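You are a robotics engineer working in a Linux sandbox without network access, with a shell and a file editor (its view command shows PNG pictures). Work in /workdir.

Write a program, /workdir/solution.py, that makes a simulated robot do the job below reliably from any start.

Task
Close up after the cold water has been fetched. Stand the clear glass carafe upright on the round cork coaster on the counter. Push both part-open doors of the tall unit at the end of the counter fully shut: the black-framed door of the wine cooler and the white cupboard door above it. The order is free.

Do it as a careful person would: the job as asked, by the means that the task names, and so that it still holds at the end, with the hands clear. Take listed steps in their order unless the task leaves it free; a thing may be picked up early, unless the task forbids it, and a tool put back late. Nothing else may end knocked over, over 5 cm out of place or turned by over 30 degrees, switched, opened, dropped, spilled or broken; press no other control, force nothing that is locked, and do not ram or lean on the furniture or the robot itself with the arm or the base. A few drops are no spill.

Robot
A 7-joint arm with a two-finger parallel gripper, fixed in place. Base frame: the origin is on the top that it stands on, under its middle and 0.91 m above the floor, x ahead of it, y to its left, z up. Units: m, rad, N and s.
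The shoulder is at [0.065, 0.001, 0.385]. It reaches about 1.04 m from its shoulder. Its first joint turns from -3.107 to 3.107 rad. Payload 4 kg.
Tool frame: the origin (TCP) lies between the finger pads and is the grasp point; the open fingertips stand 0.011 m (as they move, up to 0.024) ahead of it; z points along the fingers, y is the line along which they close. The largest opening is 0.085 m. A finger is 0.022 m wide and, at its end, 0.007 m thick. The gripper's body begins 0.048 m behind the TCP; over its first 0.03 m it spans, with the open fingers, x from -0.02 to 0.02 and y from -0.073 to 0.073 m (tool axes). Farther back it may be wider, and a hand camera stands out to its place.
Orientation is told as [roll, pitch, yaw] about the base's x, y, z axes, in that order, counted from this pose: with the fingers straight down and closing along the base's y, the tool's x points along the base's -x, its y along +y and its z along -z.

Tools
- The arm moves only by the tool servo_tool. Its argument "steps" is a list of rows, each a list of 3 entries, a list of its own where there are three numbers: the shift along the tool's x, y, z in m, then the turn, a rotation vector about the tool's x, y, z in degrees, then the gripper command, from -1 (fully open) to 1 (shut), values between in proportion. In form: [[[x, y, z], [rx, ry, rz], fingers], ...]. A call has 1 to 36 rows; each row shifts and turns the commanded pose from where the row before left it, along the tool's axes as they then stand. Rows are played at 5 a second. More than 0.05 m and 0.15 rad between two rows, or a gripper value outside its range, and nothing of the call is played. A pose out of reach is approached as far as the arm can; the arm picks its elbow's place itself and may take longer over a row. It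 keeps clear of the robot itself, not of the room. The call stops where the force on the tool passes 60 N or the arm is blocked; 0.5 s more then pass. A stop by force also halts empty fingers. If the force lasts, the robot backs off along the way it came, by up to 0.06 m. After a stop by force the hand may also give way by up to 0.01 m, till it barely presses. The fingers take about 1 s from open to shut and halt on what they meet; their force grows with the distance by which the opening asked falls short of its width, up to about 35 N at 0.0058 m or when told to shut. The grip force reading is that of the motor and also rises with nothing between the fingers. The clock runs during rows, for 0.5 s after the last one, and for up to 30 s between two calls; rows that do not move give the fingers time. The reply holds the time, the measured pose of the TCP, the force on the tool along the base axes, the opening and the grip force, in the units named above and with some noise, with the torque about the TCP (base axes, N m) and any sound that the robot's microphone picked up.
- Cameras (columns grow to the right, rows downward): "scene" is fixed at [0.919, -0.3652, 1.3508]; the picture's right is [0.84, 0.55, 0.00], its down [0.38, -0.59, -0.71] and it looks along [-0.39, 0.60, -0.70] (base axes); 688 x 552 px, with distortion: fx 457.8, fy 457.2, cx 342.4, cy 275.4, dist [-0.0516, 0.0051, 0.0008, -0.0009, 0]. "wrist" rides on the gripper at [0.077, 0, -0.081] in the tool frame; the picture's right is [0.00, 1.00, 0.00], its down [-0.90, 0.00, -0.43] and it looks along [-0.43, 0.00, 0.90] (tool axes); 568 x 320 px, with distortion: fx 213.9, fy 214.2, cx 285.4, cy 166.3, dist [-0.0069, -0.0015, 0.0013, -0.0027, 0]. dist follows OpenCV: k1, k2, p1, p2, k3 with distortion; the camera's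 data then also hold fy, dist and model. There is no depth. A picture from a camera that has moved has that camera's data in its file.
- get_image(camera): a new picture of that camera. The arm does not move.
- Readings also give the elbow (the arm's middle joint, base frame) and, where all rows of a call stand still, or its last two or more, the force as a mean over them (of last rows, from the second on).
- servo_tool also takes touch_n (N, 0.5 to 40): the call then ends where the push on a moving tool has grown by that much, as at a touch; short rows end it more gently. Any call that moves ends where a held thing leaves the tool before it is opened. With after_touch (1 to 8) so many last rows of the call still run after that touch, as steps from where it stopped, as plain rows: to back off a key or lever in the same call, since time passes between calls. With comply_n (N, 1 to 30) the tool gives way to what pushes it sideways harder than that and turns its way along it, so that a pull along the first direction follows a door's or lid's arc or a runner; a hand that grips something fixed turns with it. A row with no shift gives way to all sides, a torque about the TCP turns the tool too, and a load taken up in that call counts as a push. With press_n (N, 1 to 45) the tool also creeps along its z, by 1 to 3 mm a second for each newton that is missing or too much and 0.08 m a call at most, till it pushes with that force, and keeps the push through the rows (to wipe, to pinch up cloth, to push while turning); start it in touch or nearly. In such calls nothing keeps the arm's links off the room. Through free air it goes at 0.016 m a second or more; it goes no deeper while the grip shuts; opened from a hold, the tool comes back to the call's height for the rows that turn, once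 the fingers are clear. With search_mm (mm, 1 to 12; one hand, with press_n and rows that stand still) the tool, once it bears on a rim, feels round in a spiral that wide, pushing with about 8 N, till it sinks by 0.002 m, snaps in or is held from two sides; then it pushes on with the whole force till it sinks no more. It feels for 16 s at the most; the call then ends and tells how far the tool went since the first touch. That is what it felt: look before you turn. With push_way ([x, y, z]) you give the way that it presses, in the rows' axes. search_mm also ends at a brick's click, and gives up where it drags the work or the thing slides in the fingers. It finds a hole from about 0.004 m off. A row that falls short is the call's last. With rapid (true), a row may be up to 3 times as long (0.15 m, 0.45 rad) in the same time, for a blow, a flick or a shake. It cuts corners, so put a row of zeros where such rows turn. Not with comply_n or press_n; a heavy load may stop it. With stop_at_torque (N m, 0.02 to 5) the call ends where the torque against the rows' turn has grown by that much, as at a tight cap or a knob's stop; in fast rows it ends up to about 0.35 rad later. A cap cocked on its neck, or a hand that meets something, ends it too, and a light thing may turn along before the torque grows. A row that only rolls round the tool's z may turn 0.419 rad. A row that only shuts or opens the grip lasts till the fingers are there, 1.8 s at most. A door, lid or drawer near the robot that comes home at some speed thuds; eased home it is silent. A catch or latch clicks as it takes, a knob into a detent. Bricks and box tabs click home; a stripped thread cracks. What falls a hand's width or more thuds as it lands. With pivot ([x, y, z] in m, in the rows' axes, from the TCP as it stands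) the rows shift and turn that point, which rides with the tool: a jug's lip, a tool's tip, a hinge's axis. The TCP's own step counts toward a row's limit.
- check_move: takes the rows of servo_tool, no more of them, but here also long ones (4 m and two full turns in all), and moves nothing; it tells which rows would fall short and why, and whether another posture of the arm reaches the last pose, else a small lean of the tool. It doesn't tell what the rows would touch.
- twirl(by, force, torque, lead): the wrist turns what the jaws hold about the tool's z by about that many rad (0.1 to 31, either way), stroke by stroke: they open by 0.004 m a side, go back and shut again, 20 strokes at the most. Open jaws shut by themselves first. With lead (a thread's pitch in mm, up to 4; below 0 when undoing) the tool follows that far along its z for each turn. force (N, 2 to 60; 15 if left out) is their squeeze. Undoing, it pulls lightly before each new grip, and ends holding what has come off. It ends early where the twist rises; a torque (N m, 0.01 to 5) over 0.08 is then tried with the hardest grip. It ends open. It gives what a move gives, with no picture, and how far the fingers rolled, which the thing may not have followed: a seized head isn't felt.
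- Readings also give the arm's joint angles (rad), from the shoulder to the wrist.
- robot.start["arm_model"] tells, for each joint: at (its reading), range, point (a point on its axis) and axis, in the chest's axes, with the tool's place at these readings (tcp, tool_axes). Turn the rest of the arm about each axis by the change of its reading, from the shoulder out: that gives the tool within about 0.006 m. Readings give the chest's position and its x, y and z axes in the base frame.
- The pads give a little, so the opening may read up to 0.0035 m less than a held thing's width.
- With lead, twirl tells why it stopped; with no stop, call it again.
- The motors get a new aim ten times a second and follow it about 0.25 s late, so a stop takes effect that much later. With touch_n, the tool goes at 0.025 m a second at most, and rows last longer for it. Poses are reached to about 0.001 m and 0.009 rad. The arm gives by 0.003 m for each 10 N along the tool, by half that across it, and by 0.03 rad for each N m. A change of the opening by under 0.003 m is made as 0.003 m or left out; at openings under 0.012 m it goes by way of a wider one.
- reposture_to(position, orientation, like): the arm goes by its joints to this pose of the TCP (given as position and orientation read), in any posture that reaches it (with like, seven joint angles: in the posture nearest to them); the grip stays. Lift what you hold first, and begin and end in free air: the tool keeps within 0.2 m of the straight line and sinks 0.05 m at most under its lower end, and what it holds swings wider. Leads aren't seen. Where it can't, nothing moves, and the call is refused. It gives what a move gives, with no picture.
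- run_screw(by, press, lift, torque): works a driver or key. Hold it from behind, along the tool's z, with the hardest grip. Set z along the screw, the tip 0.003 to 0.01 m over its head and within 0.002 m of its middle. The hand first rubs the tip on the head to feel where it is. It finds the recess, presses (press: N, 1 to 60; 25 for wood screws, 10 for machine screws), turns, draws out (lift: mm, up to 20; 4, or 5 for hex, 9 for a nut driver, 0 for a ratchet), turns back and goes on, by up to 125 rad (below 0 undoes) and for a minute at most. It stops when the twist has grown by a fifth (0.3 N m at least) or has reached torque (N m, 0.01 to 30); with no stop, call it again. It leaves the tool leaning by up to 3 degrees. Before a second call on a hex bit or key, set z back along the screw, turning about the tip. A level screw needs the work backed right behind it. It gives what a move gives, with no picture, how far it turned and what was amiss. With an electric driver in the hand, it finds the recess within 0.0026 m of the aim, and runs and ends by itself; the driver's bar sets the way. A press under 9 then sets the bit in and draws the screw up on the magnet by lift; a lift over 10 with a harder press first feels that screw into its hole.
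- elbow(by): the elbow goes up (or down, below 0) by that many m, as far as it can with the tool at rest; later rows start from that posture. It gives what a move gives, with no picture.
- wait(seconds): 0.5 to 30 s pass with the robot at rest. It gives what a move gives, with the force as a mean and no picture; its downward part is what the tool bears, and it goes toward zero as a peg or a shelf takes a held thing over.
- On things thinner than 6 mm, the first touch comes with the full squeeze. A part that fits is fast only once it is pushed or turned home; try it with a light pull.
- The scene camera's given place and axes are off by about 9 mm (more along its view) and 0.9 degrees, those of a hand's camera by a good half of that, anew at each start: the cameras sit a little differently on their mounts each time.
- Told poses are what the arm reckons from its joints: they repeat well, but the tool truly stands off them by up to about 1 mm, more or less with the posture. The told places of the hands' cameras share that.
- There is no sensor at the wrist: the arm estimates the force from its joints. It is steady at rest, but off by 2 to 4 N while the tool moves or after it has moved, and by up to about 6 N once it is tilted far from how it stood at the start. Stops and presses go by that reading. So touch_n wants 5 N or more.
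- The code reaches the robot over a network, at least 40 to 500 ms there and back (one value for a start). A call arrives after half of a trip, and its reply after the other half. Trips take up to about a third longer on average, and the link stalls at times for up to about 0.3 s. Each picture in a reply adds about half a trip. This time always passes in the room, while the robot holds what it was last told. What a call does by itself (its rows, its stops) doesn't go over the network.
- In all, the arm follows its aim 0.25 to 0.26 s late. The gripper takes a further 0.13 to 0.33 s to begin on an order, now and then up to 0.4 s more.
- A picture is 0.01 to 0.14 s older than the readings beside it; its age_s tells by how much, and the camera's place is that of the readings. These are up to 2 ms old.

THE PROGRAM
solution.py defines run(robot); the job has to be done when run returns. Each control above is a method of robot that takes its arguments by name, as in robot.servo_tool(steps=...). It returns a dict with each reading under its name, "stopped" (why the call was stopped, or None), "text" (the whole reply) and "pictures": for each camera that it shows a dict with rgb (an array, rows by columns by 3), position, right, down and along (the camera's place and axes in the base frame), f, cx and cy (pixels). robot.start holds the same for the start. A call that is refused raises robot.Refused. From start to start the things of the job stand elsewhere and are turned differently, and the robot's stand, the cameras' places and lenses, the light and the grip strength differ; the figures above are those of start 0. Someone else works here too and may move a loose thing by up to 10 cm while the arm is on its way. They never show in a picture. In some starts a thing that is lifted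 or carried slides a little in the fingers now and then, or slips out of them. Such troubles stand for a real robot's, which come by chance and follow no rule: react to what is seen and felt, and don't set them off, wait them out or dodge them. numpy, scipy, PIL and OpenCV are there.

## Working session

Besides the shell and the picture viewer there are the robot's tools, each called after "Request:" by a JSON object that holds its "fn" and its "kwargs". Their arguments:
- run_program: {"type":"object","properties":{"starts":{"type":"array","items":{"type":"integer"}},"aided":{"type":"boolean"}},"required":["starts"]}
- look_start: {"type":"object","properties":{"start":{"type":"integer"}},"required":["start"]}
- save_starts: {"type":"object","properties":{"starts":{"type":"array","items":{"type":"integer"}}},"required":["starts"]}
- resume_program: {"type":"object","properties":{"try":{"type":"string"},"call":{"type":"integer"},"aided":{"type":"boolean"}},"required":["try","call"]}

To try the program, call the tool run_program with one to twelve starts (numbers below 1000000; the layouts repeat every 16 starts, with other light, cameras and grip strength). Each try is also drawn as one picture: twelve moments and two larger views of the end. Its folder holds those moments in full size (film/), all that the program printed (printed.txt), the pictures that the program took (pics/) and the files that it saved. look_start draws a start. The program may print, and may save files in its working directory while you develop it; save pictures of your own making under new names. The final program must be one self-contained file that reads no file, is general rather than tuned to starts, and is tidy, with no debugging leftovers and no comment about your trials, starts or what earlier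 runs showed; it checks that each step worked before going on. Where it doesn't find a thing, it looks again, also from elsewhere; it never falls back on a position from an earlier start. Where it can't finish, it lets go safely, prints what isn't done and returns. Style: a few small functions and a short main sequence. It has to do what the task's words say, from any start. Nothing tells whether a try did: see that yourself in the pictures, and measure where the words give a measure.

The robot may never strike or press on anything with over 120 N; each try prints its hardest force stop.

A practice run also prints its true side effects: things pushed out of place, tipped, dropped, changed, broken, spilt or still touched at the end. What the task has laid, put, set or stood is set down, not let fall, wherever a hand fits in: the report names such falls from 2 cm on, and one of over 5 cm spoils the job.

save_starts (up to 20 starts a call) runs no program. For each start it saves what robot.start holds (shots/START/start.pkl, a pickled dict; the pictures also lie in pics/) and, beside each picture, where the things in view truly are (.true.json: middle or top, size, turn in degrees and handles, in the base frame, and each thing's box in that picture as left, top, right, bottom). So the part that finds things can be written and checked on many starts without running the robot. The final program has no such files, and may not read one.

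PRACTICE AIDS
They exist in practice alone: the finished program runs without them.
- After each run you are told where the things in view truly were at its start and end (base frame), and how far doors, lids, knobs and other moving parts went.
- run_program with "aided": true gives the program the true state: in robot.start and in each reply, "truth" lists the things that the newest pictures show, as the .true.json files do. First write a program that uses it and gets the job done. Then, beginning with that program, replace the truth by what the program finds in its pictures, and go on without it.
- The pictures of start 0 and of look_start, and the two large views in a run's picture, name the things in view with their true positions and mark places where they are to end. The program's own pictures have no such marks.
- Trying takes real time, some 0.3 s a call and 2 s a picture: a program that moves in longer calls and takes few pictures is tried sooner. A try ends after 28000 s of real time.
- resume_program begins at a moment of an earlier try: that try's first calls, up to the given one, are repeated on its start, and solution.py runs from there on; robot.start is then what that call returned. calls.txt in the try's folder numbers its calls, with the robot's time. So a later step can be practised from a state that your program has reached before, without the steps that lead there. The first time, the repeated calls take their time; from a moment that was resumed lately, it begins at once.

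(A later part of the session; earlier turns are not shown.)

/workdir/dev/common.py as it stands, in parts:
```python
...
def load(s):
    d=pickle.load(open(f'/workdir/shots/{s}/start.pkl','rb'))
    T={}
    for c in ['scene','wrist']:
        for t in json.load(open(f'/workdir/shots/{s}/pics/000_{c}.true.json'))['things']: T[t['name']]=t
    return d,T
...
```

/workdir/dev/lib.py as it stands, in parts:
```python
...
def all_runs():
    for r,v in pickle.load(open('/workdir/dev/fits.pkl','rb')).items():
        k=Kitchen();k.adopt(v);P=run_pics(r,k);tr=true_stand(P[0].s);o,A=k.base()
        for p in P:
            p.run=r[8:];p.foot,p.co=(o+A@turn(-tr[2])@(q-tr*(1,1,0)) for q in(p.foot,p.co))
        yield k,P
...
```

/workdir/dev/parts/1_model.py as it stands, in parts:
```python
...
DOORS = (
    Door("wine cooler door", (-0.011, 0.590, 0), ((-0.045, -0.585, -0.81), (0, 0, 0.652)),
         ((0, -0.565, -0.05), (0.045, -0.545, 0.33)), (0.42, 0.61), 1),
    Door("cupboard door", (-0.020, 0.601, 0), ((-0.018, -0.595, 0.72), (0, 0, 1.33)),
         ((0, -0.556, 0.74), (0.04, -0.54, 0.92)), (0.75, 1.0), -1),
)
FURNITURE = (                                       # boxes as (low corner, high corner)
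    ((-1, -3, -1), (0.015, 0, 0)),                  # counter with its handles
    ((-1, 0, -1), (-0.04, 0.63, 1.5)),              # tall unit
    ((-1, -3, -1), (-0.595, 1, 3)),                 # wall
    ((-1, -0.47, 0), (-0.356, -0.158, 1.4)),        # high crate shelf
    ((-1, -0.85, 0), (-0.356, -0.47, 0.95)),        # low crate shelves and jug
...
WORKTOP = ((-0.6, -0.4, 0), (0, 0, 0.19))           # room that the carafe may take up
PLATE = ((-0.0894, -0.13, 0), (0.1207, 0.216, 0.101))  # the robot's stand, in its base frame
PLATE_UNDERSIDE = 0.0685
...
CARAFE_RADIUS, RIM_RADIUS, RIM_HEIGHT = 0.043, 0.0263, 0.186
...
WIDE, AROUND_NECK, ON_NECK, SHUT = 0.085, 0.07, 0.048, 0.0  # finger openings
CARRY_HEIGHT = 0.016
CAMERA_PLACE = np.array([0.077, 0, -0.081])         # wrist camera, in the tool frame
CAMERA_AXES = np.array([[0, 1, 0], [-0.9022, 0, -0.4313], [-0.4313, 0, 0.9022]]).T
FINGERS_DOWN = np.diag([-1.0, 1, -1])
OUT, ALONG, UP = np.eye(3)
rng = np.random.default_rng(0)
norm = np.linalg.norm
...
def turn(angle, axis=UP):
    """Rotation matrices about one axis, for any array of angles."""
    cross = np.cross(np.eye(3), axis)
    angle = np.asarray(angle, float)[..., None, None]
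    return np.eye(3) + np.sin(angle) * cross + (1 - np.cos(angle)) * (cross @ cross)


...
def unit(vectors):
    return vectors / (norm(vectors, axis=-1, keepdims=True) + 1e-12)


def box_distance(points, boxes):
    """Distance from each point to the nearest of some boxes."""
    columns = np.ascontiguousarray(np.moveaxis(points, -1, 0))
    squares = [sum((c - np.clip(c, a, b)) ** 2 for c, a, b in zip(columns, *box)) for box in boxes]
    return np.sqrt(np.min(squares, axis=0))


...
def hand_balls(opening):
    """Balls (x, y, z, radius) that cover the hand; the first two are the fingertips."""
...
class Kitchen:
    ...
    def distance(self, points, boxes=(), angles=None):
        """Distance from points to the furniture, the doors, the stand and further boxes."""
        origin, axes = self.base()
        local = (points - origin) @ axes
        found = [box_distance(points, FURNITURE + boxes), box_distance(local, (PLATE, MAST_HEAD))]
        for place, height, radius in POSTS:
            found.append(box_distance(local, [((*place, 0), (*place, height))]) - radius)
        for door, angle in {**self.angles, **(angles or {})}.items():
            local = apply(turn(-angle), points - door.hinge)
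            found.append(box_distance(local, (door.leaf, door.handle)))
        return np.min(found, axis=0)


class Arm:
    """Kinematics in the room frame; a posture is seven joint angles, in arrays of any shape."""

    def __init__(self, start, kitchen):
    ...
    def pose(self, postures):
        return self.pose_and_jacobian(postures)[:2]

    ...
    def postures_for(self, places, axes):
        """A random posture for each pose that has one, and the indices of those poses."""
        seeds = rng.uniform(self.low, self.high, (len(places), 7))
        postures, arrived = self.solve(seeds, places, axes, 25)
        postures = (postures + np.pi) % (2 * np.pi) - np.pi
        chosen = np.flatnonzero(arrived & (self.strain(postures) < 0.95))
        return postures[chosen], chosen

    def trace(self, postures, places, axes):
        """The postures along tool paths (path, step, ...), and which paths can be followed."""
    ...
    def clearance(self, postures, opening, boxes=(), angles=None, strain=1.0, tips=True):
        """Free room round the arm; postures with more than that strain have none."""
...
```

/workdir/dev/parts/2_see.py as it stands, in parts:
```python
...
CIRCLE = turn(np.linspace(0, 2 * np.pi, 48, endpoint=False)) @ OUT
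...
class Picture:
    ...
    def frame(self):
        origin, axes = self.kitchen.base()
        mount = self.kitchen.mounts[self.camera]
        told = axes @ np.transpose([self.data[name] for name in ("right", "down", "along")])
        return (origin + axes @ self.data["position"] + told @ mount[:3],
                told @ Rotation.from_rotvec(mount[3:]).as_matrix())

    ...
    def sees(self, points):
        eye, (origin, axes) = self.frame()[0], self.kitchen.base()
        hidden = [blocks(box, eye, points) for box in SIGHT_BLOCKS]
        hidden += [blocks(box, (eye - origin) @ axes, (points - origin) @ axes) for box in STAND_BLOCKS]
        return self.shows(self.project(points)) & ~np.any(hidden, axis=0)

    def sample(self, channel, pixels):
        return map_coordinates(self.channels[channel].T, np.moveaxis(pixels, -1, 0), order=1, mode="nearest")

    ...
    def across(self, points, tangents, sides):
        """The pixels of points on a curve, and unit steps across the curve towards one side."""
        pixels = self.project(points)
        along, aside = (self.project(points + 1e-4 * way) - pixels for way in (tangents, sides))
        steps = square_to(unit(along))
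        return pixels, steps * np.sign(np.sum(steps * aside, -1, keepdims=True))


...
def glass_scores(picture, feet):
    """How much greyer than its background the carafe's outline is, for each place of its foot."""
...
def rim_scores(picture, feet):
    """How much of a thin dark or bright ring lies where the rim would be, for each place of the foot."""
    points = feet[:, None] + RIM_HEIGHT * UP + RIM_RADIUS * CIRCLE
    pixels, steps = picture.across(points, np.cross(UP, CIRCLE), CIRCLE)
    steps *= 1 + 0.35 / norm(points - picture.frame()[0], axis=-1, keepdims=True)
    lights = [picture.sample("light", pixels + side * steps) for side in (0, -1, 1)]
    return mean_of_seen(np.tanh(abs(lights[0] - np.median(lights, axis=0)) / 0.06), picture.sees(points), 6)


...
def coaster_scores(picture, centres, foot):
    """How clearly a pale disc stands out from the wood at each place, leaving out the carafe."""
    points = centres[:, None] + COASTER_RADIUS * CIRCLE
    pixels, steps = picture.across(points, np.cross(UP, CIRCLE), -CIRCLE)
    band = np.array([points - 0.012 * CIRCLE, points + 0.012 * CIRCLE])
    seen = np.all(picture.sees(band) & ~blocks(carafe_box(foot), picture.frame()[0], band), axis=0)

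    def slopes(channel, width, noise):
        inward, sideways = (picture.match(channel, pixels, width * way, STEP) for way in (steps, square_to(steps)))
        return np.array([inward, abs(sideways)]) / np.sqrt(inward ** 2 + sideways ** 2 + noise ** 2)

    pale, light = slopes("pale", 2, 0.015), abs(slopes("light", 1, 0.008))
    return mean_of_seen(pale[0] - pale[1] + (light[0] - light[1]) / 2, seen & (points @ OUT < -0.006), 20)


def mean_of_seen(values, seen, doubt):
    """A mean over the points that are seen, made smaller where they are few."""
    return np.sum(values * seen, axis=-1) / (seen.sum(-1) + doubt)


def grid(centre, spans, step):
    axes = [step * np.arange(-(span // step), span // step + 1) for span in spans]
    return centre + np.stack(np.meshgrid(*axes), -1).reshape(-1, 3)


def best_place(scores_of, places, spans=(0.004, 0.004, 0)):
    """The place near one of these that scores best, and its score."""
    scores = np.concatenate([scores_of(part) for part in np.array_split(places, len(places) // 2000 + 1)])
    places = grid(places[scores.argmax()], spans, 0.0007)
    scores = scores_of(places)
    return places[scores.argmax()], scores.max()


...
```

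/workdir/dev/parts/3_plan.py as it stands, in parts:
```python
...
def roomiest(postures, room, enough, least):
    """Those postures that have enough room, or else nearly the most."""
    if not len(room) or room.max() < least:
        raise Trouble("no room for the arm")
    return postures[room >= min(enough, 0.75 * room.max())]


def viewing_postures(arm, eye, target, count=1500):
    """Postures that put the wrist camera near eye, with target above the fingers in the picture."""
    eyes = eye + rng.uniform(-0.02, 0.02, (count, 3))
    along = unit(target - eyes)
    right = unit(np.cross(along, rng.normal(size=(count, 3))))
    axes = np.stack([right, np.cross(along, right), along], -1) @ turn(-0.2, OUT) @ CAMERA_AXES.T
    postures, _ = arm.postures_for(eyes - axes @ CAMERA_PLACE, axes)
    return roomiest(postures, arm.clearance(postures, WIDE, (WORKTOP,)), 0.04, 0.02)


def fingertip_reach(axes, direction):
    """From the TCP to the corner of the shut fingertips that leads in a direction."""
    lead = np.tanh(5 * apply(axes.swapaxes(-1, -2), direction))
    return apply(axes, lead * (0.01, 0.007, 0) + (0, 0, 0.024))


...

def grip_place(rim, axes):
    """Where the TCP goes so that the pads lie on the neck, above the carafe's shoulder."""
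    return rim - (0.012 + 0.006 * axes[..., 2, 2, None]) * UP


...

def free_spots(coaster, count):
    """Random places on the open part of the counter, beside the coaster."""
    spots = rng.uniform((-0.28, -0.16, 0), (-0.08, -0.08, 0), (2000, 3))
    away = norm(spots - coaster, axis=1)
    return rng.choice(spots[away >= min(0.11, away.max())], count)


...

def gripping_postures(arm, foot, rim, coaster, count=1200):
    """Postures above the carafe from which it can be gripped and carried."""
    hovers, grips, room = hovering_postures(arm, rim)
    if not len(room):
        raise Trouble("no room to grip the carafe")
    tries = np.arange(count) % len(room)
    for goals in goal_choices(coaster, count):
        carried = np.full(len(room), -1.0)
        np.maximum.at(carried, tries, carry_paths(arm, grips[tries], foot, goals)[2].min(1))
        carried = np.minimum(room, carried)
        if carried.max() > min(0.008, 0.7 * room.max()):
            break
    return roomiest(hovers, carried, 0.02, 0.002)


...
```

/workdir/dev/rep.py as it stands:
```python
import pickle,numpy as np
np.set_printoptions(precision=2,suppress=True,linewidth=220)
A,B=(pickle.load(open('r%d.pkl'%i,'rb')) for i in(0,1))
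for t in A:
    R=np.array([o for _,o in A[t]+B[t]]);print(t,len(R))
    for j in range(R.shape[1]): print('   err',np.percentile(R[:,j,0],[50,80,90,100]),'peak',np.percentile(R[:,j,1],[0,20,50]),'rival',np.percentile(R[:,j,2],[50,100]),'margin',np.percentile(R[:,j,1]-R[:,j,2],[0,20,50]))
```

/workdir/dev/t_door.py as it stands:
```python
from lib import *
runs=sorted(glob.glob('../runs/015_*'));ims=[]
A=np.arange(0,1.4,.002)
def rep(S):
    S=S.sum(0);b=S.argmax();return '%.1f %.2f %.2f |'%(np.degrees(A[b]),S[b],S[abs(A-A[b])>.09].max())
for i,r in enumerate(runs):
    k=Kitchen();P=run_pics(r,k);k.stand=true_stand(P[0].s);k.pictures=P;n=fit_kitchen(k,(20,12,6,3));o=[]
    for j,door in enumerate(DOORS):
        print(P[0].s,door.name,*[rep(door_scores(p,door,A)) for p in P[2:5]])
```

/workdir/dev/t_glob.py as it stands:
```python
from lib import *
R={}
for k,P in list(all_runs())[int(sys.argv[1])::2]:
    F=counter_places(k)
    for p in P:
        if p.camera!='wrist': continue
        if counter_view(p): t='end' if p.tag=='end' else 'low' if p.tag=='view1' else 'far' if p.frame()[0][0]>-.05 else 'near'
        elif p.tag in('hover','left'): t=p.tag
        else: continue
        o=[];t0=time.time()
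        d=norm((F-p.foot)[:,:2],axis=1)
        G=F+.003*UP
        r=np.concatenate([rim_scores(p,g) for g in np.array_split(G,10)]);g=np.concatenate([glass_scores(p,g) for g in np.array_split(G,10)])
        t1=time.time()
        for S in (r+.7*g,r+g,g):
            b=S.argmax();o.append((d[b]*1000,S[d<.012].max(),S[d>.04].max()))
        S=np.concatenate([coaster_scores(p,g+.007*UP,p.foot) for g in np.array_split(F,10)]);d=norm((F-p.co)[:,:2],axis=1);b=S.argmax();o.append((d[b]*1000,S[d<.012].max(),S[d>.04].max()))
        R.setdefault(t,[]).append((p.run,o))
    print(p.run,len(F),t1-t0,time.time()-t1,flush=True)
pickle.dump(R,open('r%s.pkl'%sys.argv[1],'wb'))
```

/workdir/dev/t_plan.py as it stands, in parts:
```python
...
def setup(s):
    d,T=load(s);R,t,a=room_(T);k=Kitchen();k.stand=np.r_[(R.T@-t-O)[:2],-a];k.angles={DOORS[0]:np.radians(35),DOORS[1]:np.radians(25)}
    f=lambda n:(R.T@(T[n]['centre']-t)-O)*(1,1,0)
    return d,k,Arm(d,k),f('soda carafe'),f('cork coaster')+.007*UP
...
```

```bash
cd /workdir/dev; cat > t_hand.py <<'E'
from lib import *
def ring(picture, feet):
    points = feet[:, None] + RIM_HEIGHT * UP + RIM_RADIUS * CIRCLE
    pixels, steps = picture.across(points, np.cross(UP, CIRCLE), CIRCLE)
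    steps *= 1 + 0.35 / norm(points - picture.frame()[0], axis=-1, keepdims=True)
    lights = [picture.sample("light", pixels + side * steps) for side in (0, -1, 1)]
    return np.mean(np.tanh(abs(lights[0] - np.median(lights, axis=0)) / 0.06),axis=1)
for k,P in list(all_runs())[int(sys.argv[1])::2]:
    o=[]
    for p in P:
        if p.camera!='wrist' or p.tag not in('hover','down','left'): continue
        sc=lambda F:ring(p,F)+.7*glass_scores(p,F)
        f,s=best_place(sc,grid(p.foot+rng.uniform(-.004,.004,3),(.012,.012,.008),.002),(.003,)*3)
        r=[best_place(sc,grid(p.foot+d*c,(.012,.012,.008),.002),(.003,)*3)[1] for d in(.035,.08) for c in CIRCLE[::8]]
        o.append('%s %s %.2f/%.2f/%.2f'%(p.tag[0],np.int32(np.round((f-p.foot)*1000)),s,max(r[:6]),max(r[6:])))
    if o: print(p.run,' | '.join(o))
    st,log=pickle.load(open(f'../runs/{p.run}/log.pkl','rb'));o=[]
    for tag,n,kk,r in log:
        if 'position' in r and tag=='grip': z=r['contact_force'][2];o.append('|')
        if 'position' in r and tag=='carry': o.append('%.1f'%(r['contact_force'][2]-z))
    if o: print('   W',*o)
E
export OMP_NUM_THREADS=1; (python t_hand.py 0 >o1 2>&1 & python t_hand.py 1 >o2 2>&1; wait); cat o1 o2
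```

```text
009_start0 h [2 1 3] 1.15/0.30/0.26 | d [2 1 1] 1.16/0.25/0.25 | d [2 1 0] 1.06/0.30/0.28 | l [1 1 4] 1.13/0.30/0.30
   W | -7.0 -6.1 -5.6 -6.2
009_start2 h [1 1 2] 0.89/0.37/0.29 | d [1 2 2] 0.98/0.38/0.33 | d [0 1 1] 1.06/0.38/0.32 | l [0 1 0] 0.97/0.45/0.17
   W | -6.7 -7.0 -6.6 -7.0
010_start11 h [1 1 2] 0.93/0.49/0.42 | d [1 0 2] 1.16/0.35/0.36 | d [-4 -7 -2] 0.70/0.25/0.33 | l [0 0 5] 1.21/0.43/0.32
   W | -7.1 -7.3 -6.5 -7.1 -6.5 -6.4 -5.7 -7.3
010_start4 h [-1 -2  2] 0.98/0.41/0.21 | d [-1  0  0] 1.02/0.37/0.22 | d [ 0 -1  0] 0.86/0.44/0.24 | l [ 0 -3  2] 1.19/0.39/0.19
   W | -10.3 -7.8 -9.0 -9.6 -9.3 -9.1 -9.2 -9.6
010_start8 h [2 1 3] 1.05/0.50/0.30 | d [1 0 1] 1.08/0.53/0.37 | d [0 0 0] 1.12/0.63/0.43 | l [-2  0 -1] 0.91/0.46/0.24 | h [1 0 2] 1.10/0.48/0.30 | d [1 0 1] 0.99/0.52/0.46 | d [-1  1  0] 1.16/0.58/0.34 | l [-1  0  1] 1.14/0.49/0.27 | h [-1  0 -1] 0.97/0.48/0.27 | d [1 0 1] 0.98/0.42/0.30 | d [0 0 0] 0.85/0.50/0.35 | l [1 1 2] 1.02/0.48/0.29
   W | -5.6 -4.2 -5.4 -4.8 -5.4 | 1.2 | -6.3 -6.0 -6.0 -5.8 -5.2 -5.9 -6.9 -5.6 -5.5
009_start1 h [-1 -1  1] 1.06/0.45/0.31 | d [-1 -1  1] 1.27/0.52/0.26 | d [-2 -1  1] 1.29/0.60/0.34 | l [-9  1 -3] 0.71/0.59/0.39
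   W | 1.6 3.4 2.8 -0.1
009_start3 h [0 0 2] 0.61/0.35/0.23 | d [0 0 1] 0.71/0.36/0.34 | d [ 0 -2  0] 0.59/0.35/0.23 | l [ 0 -1 -1] 1.07/0.46/0.22 | h [3 0 3] 0.89/0.33/0.26 | d [3 0 2] 0.82/0.31/0.30 | d [ 2  0 -1] 0.74/0.32/0.43 | l [2 0 2] 0.68/0.31/0.23
   W | -6.2 -6.1 -5.9 -6.3 | -6.5 -4.8 -5.5 -6.0
010_start10 h [1 1 2] 0.92/0.50/0.33 | d [0 1 0] 1.03/0.59/0.33 | d [-3  1  3] 0.62/0.47/0.34 | l [0 1 2] 1.55/0.37/0.29
   W | -7.4 -7.3 -7.2 -7.3 -6.3 -6.6 -6.8
010_start5 h [-1  0 -1] 0.84/0.45/0.25 | d [1 0 0] 0.94/0.50/0.29 | d [0 1 0] 0.98/0.48/0.36 | l [0 0 0] 1.08/0.49/0.31
   W | -6.3 -6.7 -4.3 -5.6 -4.1 -5.2 -4.5 -5.7 -4.2 -5.9
010_start7 h [-1  1 -3] 0.81/0.44/0.29 | d [-1  0 -3] 0.85/0.42/0.35 | d [-1  0  0] 0.85/0.44/0.35 | l [ 0 -2  3] 1.01/0.42/0.23
   W | -5.6 -5.9 -7.0 -6.6 -5.6 -7.5 -7.7 -6.3
010_start9 h [0 0 1] 1.23/0.35/0.23 | d [1 0 3] 1.22/0.41/0.25 | d [-2  0 -4] 0.77/0.39/0.25 | l [0 0 0] 0.96/0.47/0.59
   W | -6.5 -6.5 -4.7 -6.5 -5.6
```

```bash
cd /workdir/dev; cat > x.py <<'E'
from lib import *
A,B=(pickle.load(open('r%d.pkl'%i,'rb')) for i in(0,1))
for t in('far','low','near'):
    print(t,*['%s %.2f/%.2f;'%(r[9:],o[3][1],o[3][2]) for r,o in sorted(A[t]+B[t],key=lambda a:int(a[0][9:])%16)])
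from t_plan import setup
for s in range(16):
    d,k,arm,foot,co=setup(s);print(s,np.degrees(k.stand[2]).round(),foot[:2],co[:2],'%.3f'%norm(foot-co),'clear %.3f %.3f'%tuple(k.distance(np.array([foot,co])+.07*UP)-.043))
E
OMP_NUM_THREADS=1 python x.py;OMP_NUM_THREADS=1 python t_door.py
```

```text
far 0 0.47/0.14; 1 0.77/0.20; 1 0.77/0.21; 2 0.63/0.21; 3 0.77/0.29; 4 0.85/0.26; 5 0.59/0.11; 69 0.54/0.23; 69 0.60/0.21; 6 0.67/0.25; 22 0.81/0.26; 22 0.75/0.20; 55 0.43/0.27; 55 0.48/0.29; 7 0.51/0.27; 8 0.65/0.19; 9 0.59/0.22; 41 0.60/0.20; 41 0.55/0.18; 73 0.55/0.22; 73 0.72/0.23; 10 0.74/0.26; 11 0.74/0.25; 27 0.73/0.24; 27 0.76/0.23; 12 0.51/0.23; 45 0.40/0.19; 45 0.53/0.23; 30 0.71/0.18; 30 0.80/0.14; 31 0.49/0.16; 31 0.56/0.15;
low 0 0.50/0.22; 1 0.67/0.23; 1 0.66/0.23; 2 0.64/0.47; 3 0.60/0.36; 4 0.75/0.20; 5 0.50/0.26; 7 0.47/0.42; 9 0.00/0.27; 11 0.52/0.28; 12 0.00/0.21;
near 0 0.58/0.23; 0 0.56/0.13; 1 0.67/0.23; 1 0.68/0.22; 1 0.53/0.18; 2 0.72/0.21; 2 0.74/0.15; 3 0.41/0.22; 3 0.00/0.24; 3 0.80/0.18; 4 0.69/0.22; 4 0.43/0.29; 5 0.59/0.13; 5 0.62/0.22; 6 0.71/0.16; 7 0.59/0.28; 7 0.63/0.07; 8 0.70/0.17; 8 0.56/0.18; 8 0.78/0.15; 8 0.00/0.17; 9 0.49/0.20; 9 0.00/0.17; 10 0.69/0.31; 10 0.66/0.31; 11 0.74/0.27; 11 0.46/0.28; 12 0.67/0.21;
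0 45.0 [-0.181 -0.161] [-0.148 -0.081] 0.087 clear 0.025 0.034
1 -225.0 [-0.308 -0.144] [-0.13  -0.207] 0.188 clear 0.007 0.031
2 45.0 [-0.442 -0.112] [-0.127 -0.12 ] 0.316 clear 0.003 0.034
3 45.0 [-0.401 -0.101] [-0.065 -0.261] 0.373 clear 0.014 0.034
4 -225.0 [-0.232 -0.052] [-0.082 -0.181] 0.198 clear 0.009 0.034
5 -0.0 [-0.326 -0.047] [-0.126 -0.197] 0.250 clear 0.004 0.001
6 -225.0 [-0.414 -0.076] [-0.113 -0.124] 0.305 clear 0.027 0.034
7 45.0 [-0.44  -0.057] [-0.258 -0.089] 0.185 clear 0.014 0.034
8 45.0 [-0.291 -0.219] [-0.039 -0.111] 0.274 clear 0.009 0.034
9 45.0 [-0.14  -0.188] [-0.036 -0.235] 0.115 clear 0.027 0.034
10 -225.0 [-0.244 -0.207] [-0.072 -0.213] 0.173 clear 0.027 0.034
11 -0.0 [-0.268 -0.175] [-0.073 -0.174] 0.195 clear 0.027 0.024
12 -0.0 [-0.29 -0.15] [-0.048 -0.198] 0.247 clear 0.022 -0.043
13 45.0 [-0.317 -0.076] [-0.146 -0.191] 0.206 clear 0.027 0.027
14 -225.0 [-0.302 -0.192] [-0.085 -0.185] 0.217 clear 0.011 0.034
15 45.0 [-0.294 -0.128] [-0.07  -0.165] 0.227 clear 0.026 0.034
27 wine cooler door 32.9 1.17 0.47 | 34.7 0.94 0.72 | 33.6 1.42 0.46 |
27 cupboard door 25.2 1.24 0.77 | 24.6 1.51 0.77 | 11.5 0.45 0.25 |
41 wine cooler door 32.5 1.25 0.44 | 34.5 0.89 0.77 | 33.6 1.15 0.55 |
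41 cupboard door 24.9 1.73 0.81 | 24.6 1.55 0.82 | 25.3 0.57 0.33 |
46 wine cooler door 32.0 1.20 0.60 |
46 cupboard door 27.4 0.85 0.71 |
73 wine cooler door 31.1 1.25 0.59 | 34.8 1.00 0.75 | 33.6 1.49 0.75 |
73 cupboard door 25.0 1.47 0.81 | 24.5 1.61 0.85 | 4.6 0.43 0.31 |
```

```bash
cd /workdir/dev; cp -r parts parts_bak1; python - <<'E'
import re
def sub(f,a,b):
    s=open(f).read();assert s.count(a)==1,(f,a,s.count(a));open(f,'w').write(s.replace(a,b))
def between(f,a,b,new):
    s=open(f).read();i=s.index(a);j=s.index(b,i) if b else len(s);open(f,'w').write(s[:i]+new+s[j:])
M,S,P,V=('parts/%s.py'%n for n in('1_model','2_see','3_plan','4_move'))
sub(M,'CARRY_HEIGHT = 0.016\n','CARRY_HEIGHT, HOVER_HEIGHT = 0.012, 0.1\n')
sub(M,'PLATE = (','DOOR_SWEEP = ((-1, 0, -1), (0.65, 0.65, 1.4))       # room that an unmeasured door may take up\nPLATE = (')
sub(M,'''        found = [box_distance(points, FURNITURE + boxes)''','''        if len(self.angles) < len(DOORS):
            boxes += (DOOR_SWEEP,)
        found = [box_distance(points, FURNITURE + boxes)''')
sub(M,'''        return np.min(found, axis=0)

''','''        return np.min(found, axis=0)

    def room_for_carafe(self, feet):
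        return self.distance(feet + 0.07 * UP) - CARAFE_RADIUS

''')
sub(S,'''    return mean_of_seen(np.tanh(abs(lights[0] - np.median(lights, axis=0)) / 0.06), picture.sees(points), 6)''','''    return np.mean(np.tanh(abs(lights[0] - np.median(lights, axis=0)) / 0.06), axis=1)''')
between(S,'    return mean_of_seen(pale','def grid(','''    return np.sum((pale[0] - pale[1] + (light[0] - light[1]) / 2) * seen, axis=1) / (seen.sum(1) + 20)


''')
sub(S,'''picture.frame()[0], band), axis=0)
''','''picture.frame()[0], band), axis=0)
    seen &= points @ OUT < -0.006
''')
between(P,'def viewing_postures','def fingertip_reach','''def bearings(places, axes, points):
    """Where the wrist camera has these points at each tool pose, as slopes to the right and down."""
    right, down, ahead = np.moveaxis(((points - places[:, None]) @ axes - CAMERA_PLACE) @ CAMERA_AXES, -1, 0)
    return (right, down) / np.maximum(ahead, 1e-6)


def viewing_postures(arm, eye, box, count=2000):
    """Postures that put the wrist camera near eye, with most of a box above the fingers in the picture."""
    sights = rng.uniform(*box, (200, 3))
    along = np.tile(unit(unit(sights - eye).mean(0)), (3 * count, 1))
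    right = unit(np.cross(along, rng.normal(size=along.shape)))
    axes = np.stack([right, np.cross(along, right), along], -1) @ turn(-0.27, OUT) @ CAMERA_AXES.T
    places = eye + rng.uniform(-0.02, 0.02, along.shape) - axes @ CAMERA_PLACE
    framed = np.count_nonzero(abs(bearings(places, axes, sights)[1] + 0.32) < 0.4, axis=1)
    best = np.argsort(-framed)[:count]
    postures, _ = arm.postures_for(places[best], axes[best])
    return roomiest(postures, arm.clearance(postures, WIDE, (WORKTOP,)), 0.04, 0.02)


''')
between(P,'def grip_place','def free_spots','''def way_down(foot, axes):
    """Places from where the camera sees the rim down to where the pads lie on the neck."""
    facing, _, rising = np.moveaxis(axes[..., 2, None], -2, 0)
    grip = foot + (RIM_HEIGHT - 0.012 - 0.006 * rising) * UP
    back = 0.075 * np.minimum(facing, 0) ** 4 * OUT
    return np.stack([grip + height * HOVER_HEIGHT * UP + share * back
                     for height, share in ((1, 1), (0.7, 0.5), (0.4, 0), (0.2, 0), (0, 0))], -2)


def hovering_postures(arm, foot, count=3000):
    """Postures above the carafe, the grips below them, and the room on the way between."""
    axes = turn(rng.uniform(-np.pi, np.pi, 20000)) @ turn(rng.uniform(-0.45, 1.57, 20000), ALONG) @ FINGERS_DOWN
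    axes = axes[bearings(way_down(foot, axes)[:, 0], axes, foot + RIM_HEIGHT * UP)[1, :, 0] < 0.5]
    hand = np.vstack([hand_balls(AROUND_NECK), (0, 0, -0.31, 0.05)])
    balls = way_down(foot, axes)[:, -1:] + hand[:, :3] @ axes.swapaxes(1, 2)
    axes = roomiest(axes, (arm.kitchen.distance(balls) - hand[:, 3]).min(1), 0.015, 0.002)
    axes = rng.choice(axes, count)
    places = way_down(foot, axes)
    postures, chosen = arm.postures_for(places[:, 0], axes)
    traced, possible = arm.trace(postures, places[chosen], axes[chosen, None])
    room = np.where(possible, arm.clearance(traced, AROUND_NECK).min(1), -1.0)
    best = np.argsort(-room)[:min(150, np.count_nonzero(room > 0.002))]
    return traced[best, 0], traced[best, -1], room[best]


def carry_paths(arm, grips, foot, goals):
    """Random tool paths that take the upright carafe from its foot to above the goals.

    Returns places, axes and the room on the way, setting down and leaving included.
    """
    count = len(grips)
    place, tool = arm.pose(grips)
    lifted = np.tile(foot + CARRY_HEIGHT * UP, (count, 1))
    above = goals * (1, 1, 0) + CARRY_HEIGHT * UP
    drawn = lifted + rng.uniform(0, 0.7, (count, 1)) * np.maximum(above - lifted, 0.03) * OUT
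    midway = (drawn + above) / 2 + rng.normal(0, 0.03, (count, 3)) * (1, 1, 0)
    swing = rng.normal(0, 0.9, count)
    corners = [np.c_[spot, share * swing] for spot, share in
               ((lifted, 0), (drawn, 0), (midway, 0.5), (above, 1), (goals, 1), (goals + HOVER_HEIGHT * UP, 1))]
    legs = [np.linspace(a, b, n + 1, axis=1)[:, 1:] for a, b, n in zip(corners, corners[1:], (8, 8, 8, 1, 3))]
    path = np.concatenate([corners[0][:, None]] + legs, 1)
    places, axes = path[..., :3] + (place - foot)[:, None], turn(path[..., 3]) @ tool[:, None]
    traced, possible = arm.trace(grips, places, axes)
    glass = arm.kitchen.room_for_carafe(path[:, :-4, :3])
    widening = 0.002 * np.arange(glass.shape[1])
    wanted = np.minimum(glass[:, :1] + np.maximum(widening - widening[8], 0), glass[:, -1:] + widening[::-1])
    possible &= (glass > np.minimum(wanted, 0.015) - 0.001).all(1)
    room = np.where(possible[:, None], arm.clearance(traced, AROUND_NECK), -1.0)
    return places[:, :-4], axes[:, :-4], room


''')
sub(P,'def gripping_postures(arm, foot, rim, coaster','def gripping_postures(arm, foot, coaster')
sub(P,'hovering_postures(arm, rim)','hovering_postures(arm, foot)')
E
export OMP_NUM_THREADS=1; (python t_glob.py 0 >o1 2>&1 & python t_glob.py 1 >o2 2>&1; wait); tail -n 1 o1 o2; python rep.py
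```

```text
==> o1 <==
015_start46 12631 1.0544095039367676 1.88761568069458

==> o2 <==
015_start73 12936 1.3302323818206787 2.509995937347412
far 32
   err [3.39 5.52 6.95 8.92] peak [0.61 0.74 0.79] rival [0.36 0.54] margin [0.27 0.37 0.44]
   err [3.76 5.75 6.95 8.92] peak [0.83 0.95 1.05] rival [0.45 0.7 ] margin [0.35 0.51 0.6 ]
   err [ 3.72  7.23  8.88 11.88] peak [0.61 0.79 0.88] rival [0.4  0.58] margin [0.17 0.39 0.48]
   err [2.13 3.4  3.57 4.61] peak [0.4  0.52 0.62] rival [0.22 0.29] margin [0.16 0.31 0.42]
low 11
   err [ 8.47 10.56 10.79 16.84] peak [0.7  0.71 0.8 ] rival [0.42 0.5 ] margin [0.27 0.3  0.34]
   err [ 8.55 10.56 10.79 16.84] peak [0.95 0.97 1.03] rival [0.55 0.64] margin [0.38 0.41 0.47]
   err [ 4.35  8.16 13.87 14.4 ] peak [0.82 0.88 0.91] rival [0.46 0.61] margin [0.31 0.36 0.39]
   err [  3.42   5.91 204.64 458.94] peak [0.   0.47 0.52] rival [0.26 0.47] margin [-0.27  0.05  0.24]
near 28
   err [ 2.07  4.35  5.71 10.81] peak [0.67 0.75 0.81] rival [0.34 0.49] margin [0.24 0.38 0.49]
   err [ 2.07  4.98  5.73 10.81] peak [0.9  0.95 1.04] rival [0.44 0.7 ] margin [0.28 0.44 0.6 ]
   err [ 4.07  6.91  7.68 16.07] peak [0.63 0.73 0.8 ] rival [0.41 0.67] margin [0.11 0.29 0.38]
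   err [  2.44   3.15  54.76 348.85] peak [0.   0.48 0.63] rival [0.21 0.31] margin [-0.24  0.23  0.41]
hover 14
   err [1.95 2.4  2.83 3.17] peak [0.4  0.63 0.77] rival [0.31 0.39] margin [0.06 0.38 0.45]
   err [ 2.01  2.78  3.08 13.24] peak [0.48 0.76 0.85] rival [0.38 0.52] margin [0.06 0.37 0.47]
   err [  5.44  12.59  16.86 361.63] peak [0.31 0.37 0.58] rival [0.28 0.44] margin [-0.06  0.1   0.24]
   err [161.75 238.28 255.25 291.17] peak [0. 0. 0.] rival [0.21 0.41] margin [-0.29 -0.24 -0.18]
left 14
   err [1.71 2.48 3.63 6.14] peak [0.6  0.66 0.79] rival [0.31 0.41] margin [0.24 0.34 0.49]
   err [ 1.98  6.31 12.71 18.9 ] peak [0.64 0.73 0.96] rival [0.4  0.55] margin [0.18 0.31 0.55]
   err [ 10.48  17.64  21.27 527.99] peak [0.32 0.46 0.58] rival [0.31 0.49] margin [-0.11  0.13  0.27]
   err [110.72 159.97 201.86 406.14] peak [0. 0. 0.] rival [0.25 0.3 ] margin [-0.3  -0.27 -0.24]
end 10
   err [2.24 3.89 4.87 7.17] peak [0.42 0.65 0.7 ] rival [0.27 0.36] margin [0.14 0.4  0.44]
   err [ 2.34  5.13  8.25 17.97] peak [0.53 0.76 0.85] rival [0.33 0.42] margin [0.14 0.46 0.56]
   err [ 2.9   5.32  9.93 17.97] peak [0.38 0.43 0.59] rival [0.27 0.39] margin [0.01 0.16 0.38]
   err [ 49.57 178.16 189.88 213.58] peak [0. 0. 0.] rival [0.22 0.32] margin [-0.3  -0.27 -0.2 ]
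```

```bash
cd /workdir; tail -n 32 runs/013_start28/solution.py; cat runs/013_start28/printed.txt runs/013_start12/printed.txt
```

```text
class Spy:
    def __init__(s,r): s.r=r;s.start=r.start;s.Refused=r.Refused;s.log=[];s.tag=''
    def __getattr__(s,n):
        def f(**k):
            o=getattr(s.r,n)(**k);s.log.append((s.tag,n,k,o));return o
        return f
def room_(T):
    h=T['high cupboard door']; p=np.array(h['pivot']); hd=np.array(h['handles'][0])
    a=np.arctan2(*(hd-p)[1::-1])-np.radians(h['now']-25)-np.arctan2(0.575-1.058,0.391-0.13)
    a=np.radians(round(np.degrees(a)/5)*5)
    R=turn(a); return R,p-R@np.array([0.13,1.058,0.72]),a
def run(robot):
    robot=Spy(robot)
    try: run2(robot)
    except Trouble as e: print('TROUBLE',robot.tag,e,robot.log[-1][3]['text'])
    finally: pickle.dump((robot.start,robot.log),open('log.pkl','wb'))
def run2(robot):
    w=Worker(robot);k=w.kitchen;arm=w.arm;O=np.array([.15,.457,0])
    T={t['name']:t for t in robot.start['truth']+robot.get_image(camera='scene')['truth']};R,t,a=room_(T);k.stand=np.r_[(R.T@-t-O)[:2],-a];k.angles={DOORS[0]:np.radians(35),DOORS[1]:np.radians(25)}
    f=lambda n:(R.T@(T[n]['centre']-t)-O)*(1,1,0)
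    def pic(c='wrist'):
        r=robot.get_image(camera=c);T.update({t['name']:t for t in r['truth']})
    def say(n): print(n,w.pose()[0].round(4),(k.base()[1]@w.reading['contact_force']).round(1),w.reading['finger_gap'],(w.reading['stopped'] or '')[:40],w.reading['clock'])
    w.set_fingers(SHUT)
    foot,co=f('soda carafe'),f('cork coaster')+.007*UP;print(T['cork coaster'])
    by=.042*ALONG;a=co+.028*unit(by);S=np.array([a+by+.23*UP,a+by+.13*UP,a+by+.03*UP,a+.012*UP,a,a+by])
    w.go(stroking_postures(arm,S,foot));pic()
    X=w.pose()[1];P=S-fingertip_reach(X,-UP);print(X[2])
    w.follow(P[:4],[X]*4,.015);pic()
    w.shift(-.02*UP,.002,touch_n=6);say('touch');print(P[4])
    w.shift(by,.003,press_n=8,push_way=(-UP@X).tolist());say('drag');pic();print(T['cork coaster'])
    w.follow(P[2::-1],[X]*3,.015);pic();print(T['cork coaster'])
{'name': 'cork coaster', 'centre': [0.102, 0.209, 0.004], 'size': [0.09, 0.09, 0.007], 'yaw': -141.0, 'tilt': 0, 'foot_top_z': [0.0, 0.007]}
[ 0.24740396  0.2359557  -0.93974262]
touch [-0.0464 -0.1706  0.0329] [-0.7  0.3 -0.1] 0.0 stopped in row 9: the force on the tool  79.5
[-0.04721527 -0.17193493  0.03300998]
drag [-0.0458 -0.1308  0.033 ] [ 0.3 -3.2  6.2] 0.0  83.3
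{'name': 'cork coaster', 'centre': [0.102, 0.248, 0.004], 'size': [0.09, 0.09, 0.007], 'yaw': -141.0, 'tilt': 0, 'foot_top_z': [0.0, 0.007]}
{'name': 'cork coaster', 'centre': [0.102, 0.248, 0.004], 'size': [0.09, 0.09, 0.007], 'yaw': -141.0, 'tilt': 0, 'foot_top_z': [0.0, 0.007]}
{'name': 'cork coaster', 'centre': [0.102, 0.209, 0.004], 'size': [0.09, 0.09, 0.007], 'yaw': -141.0, 'tilt': 0, 'foot_top_z': [0.0, 0.007]}
[-0.33725543 -0.29256026 -0.89480013]
touch [-0.047  -0.1728  0.0336] [-1.   0.6  3.7] 0.0 stopped in row 9: the force on the tool  65.6
[-0.0467586  -0.17092066  0.03346349]
drag [-0.0465 -0.1319  0.0333] [ 0.3 -4.6  7.1] 0.0  69.3
{'name': 'cork coaster', 'centre': [0.102, 0.247, 0.004], 'size': [0.09, 0.09, 0.007], 'yaw': -141.0, 'tilt': 0, 'foot_top_z': [0.0, 0.007]}
{'name': 'cork coaster', 'centre': [0.102, 0.248, 0.004], 'size': [0.09, 0.09, 0.007], 'yaw': -141.0, 'tilt': 0, 'foot_top_z': [0.0, 0.007]}
```

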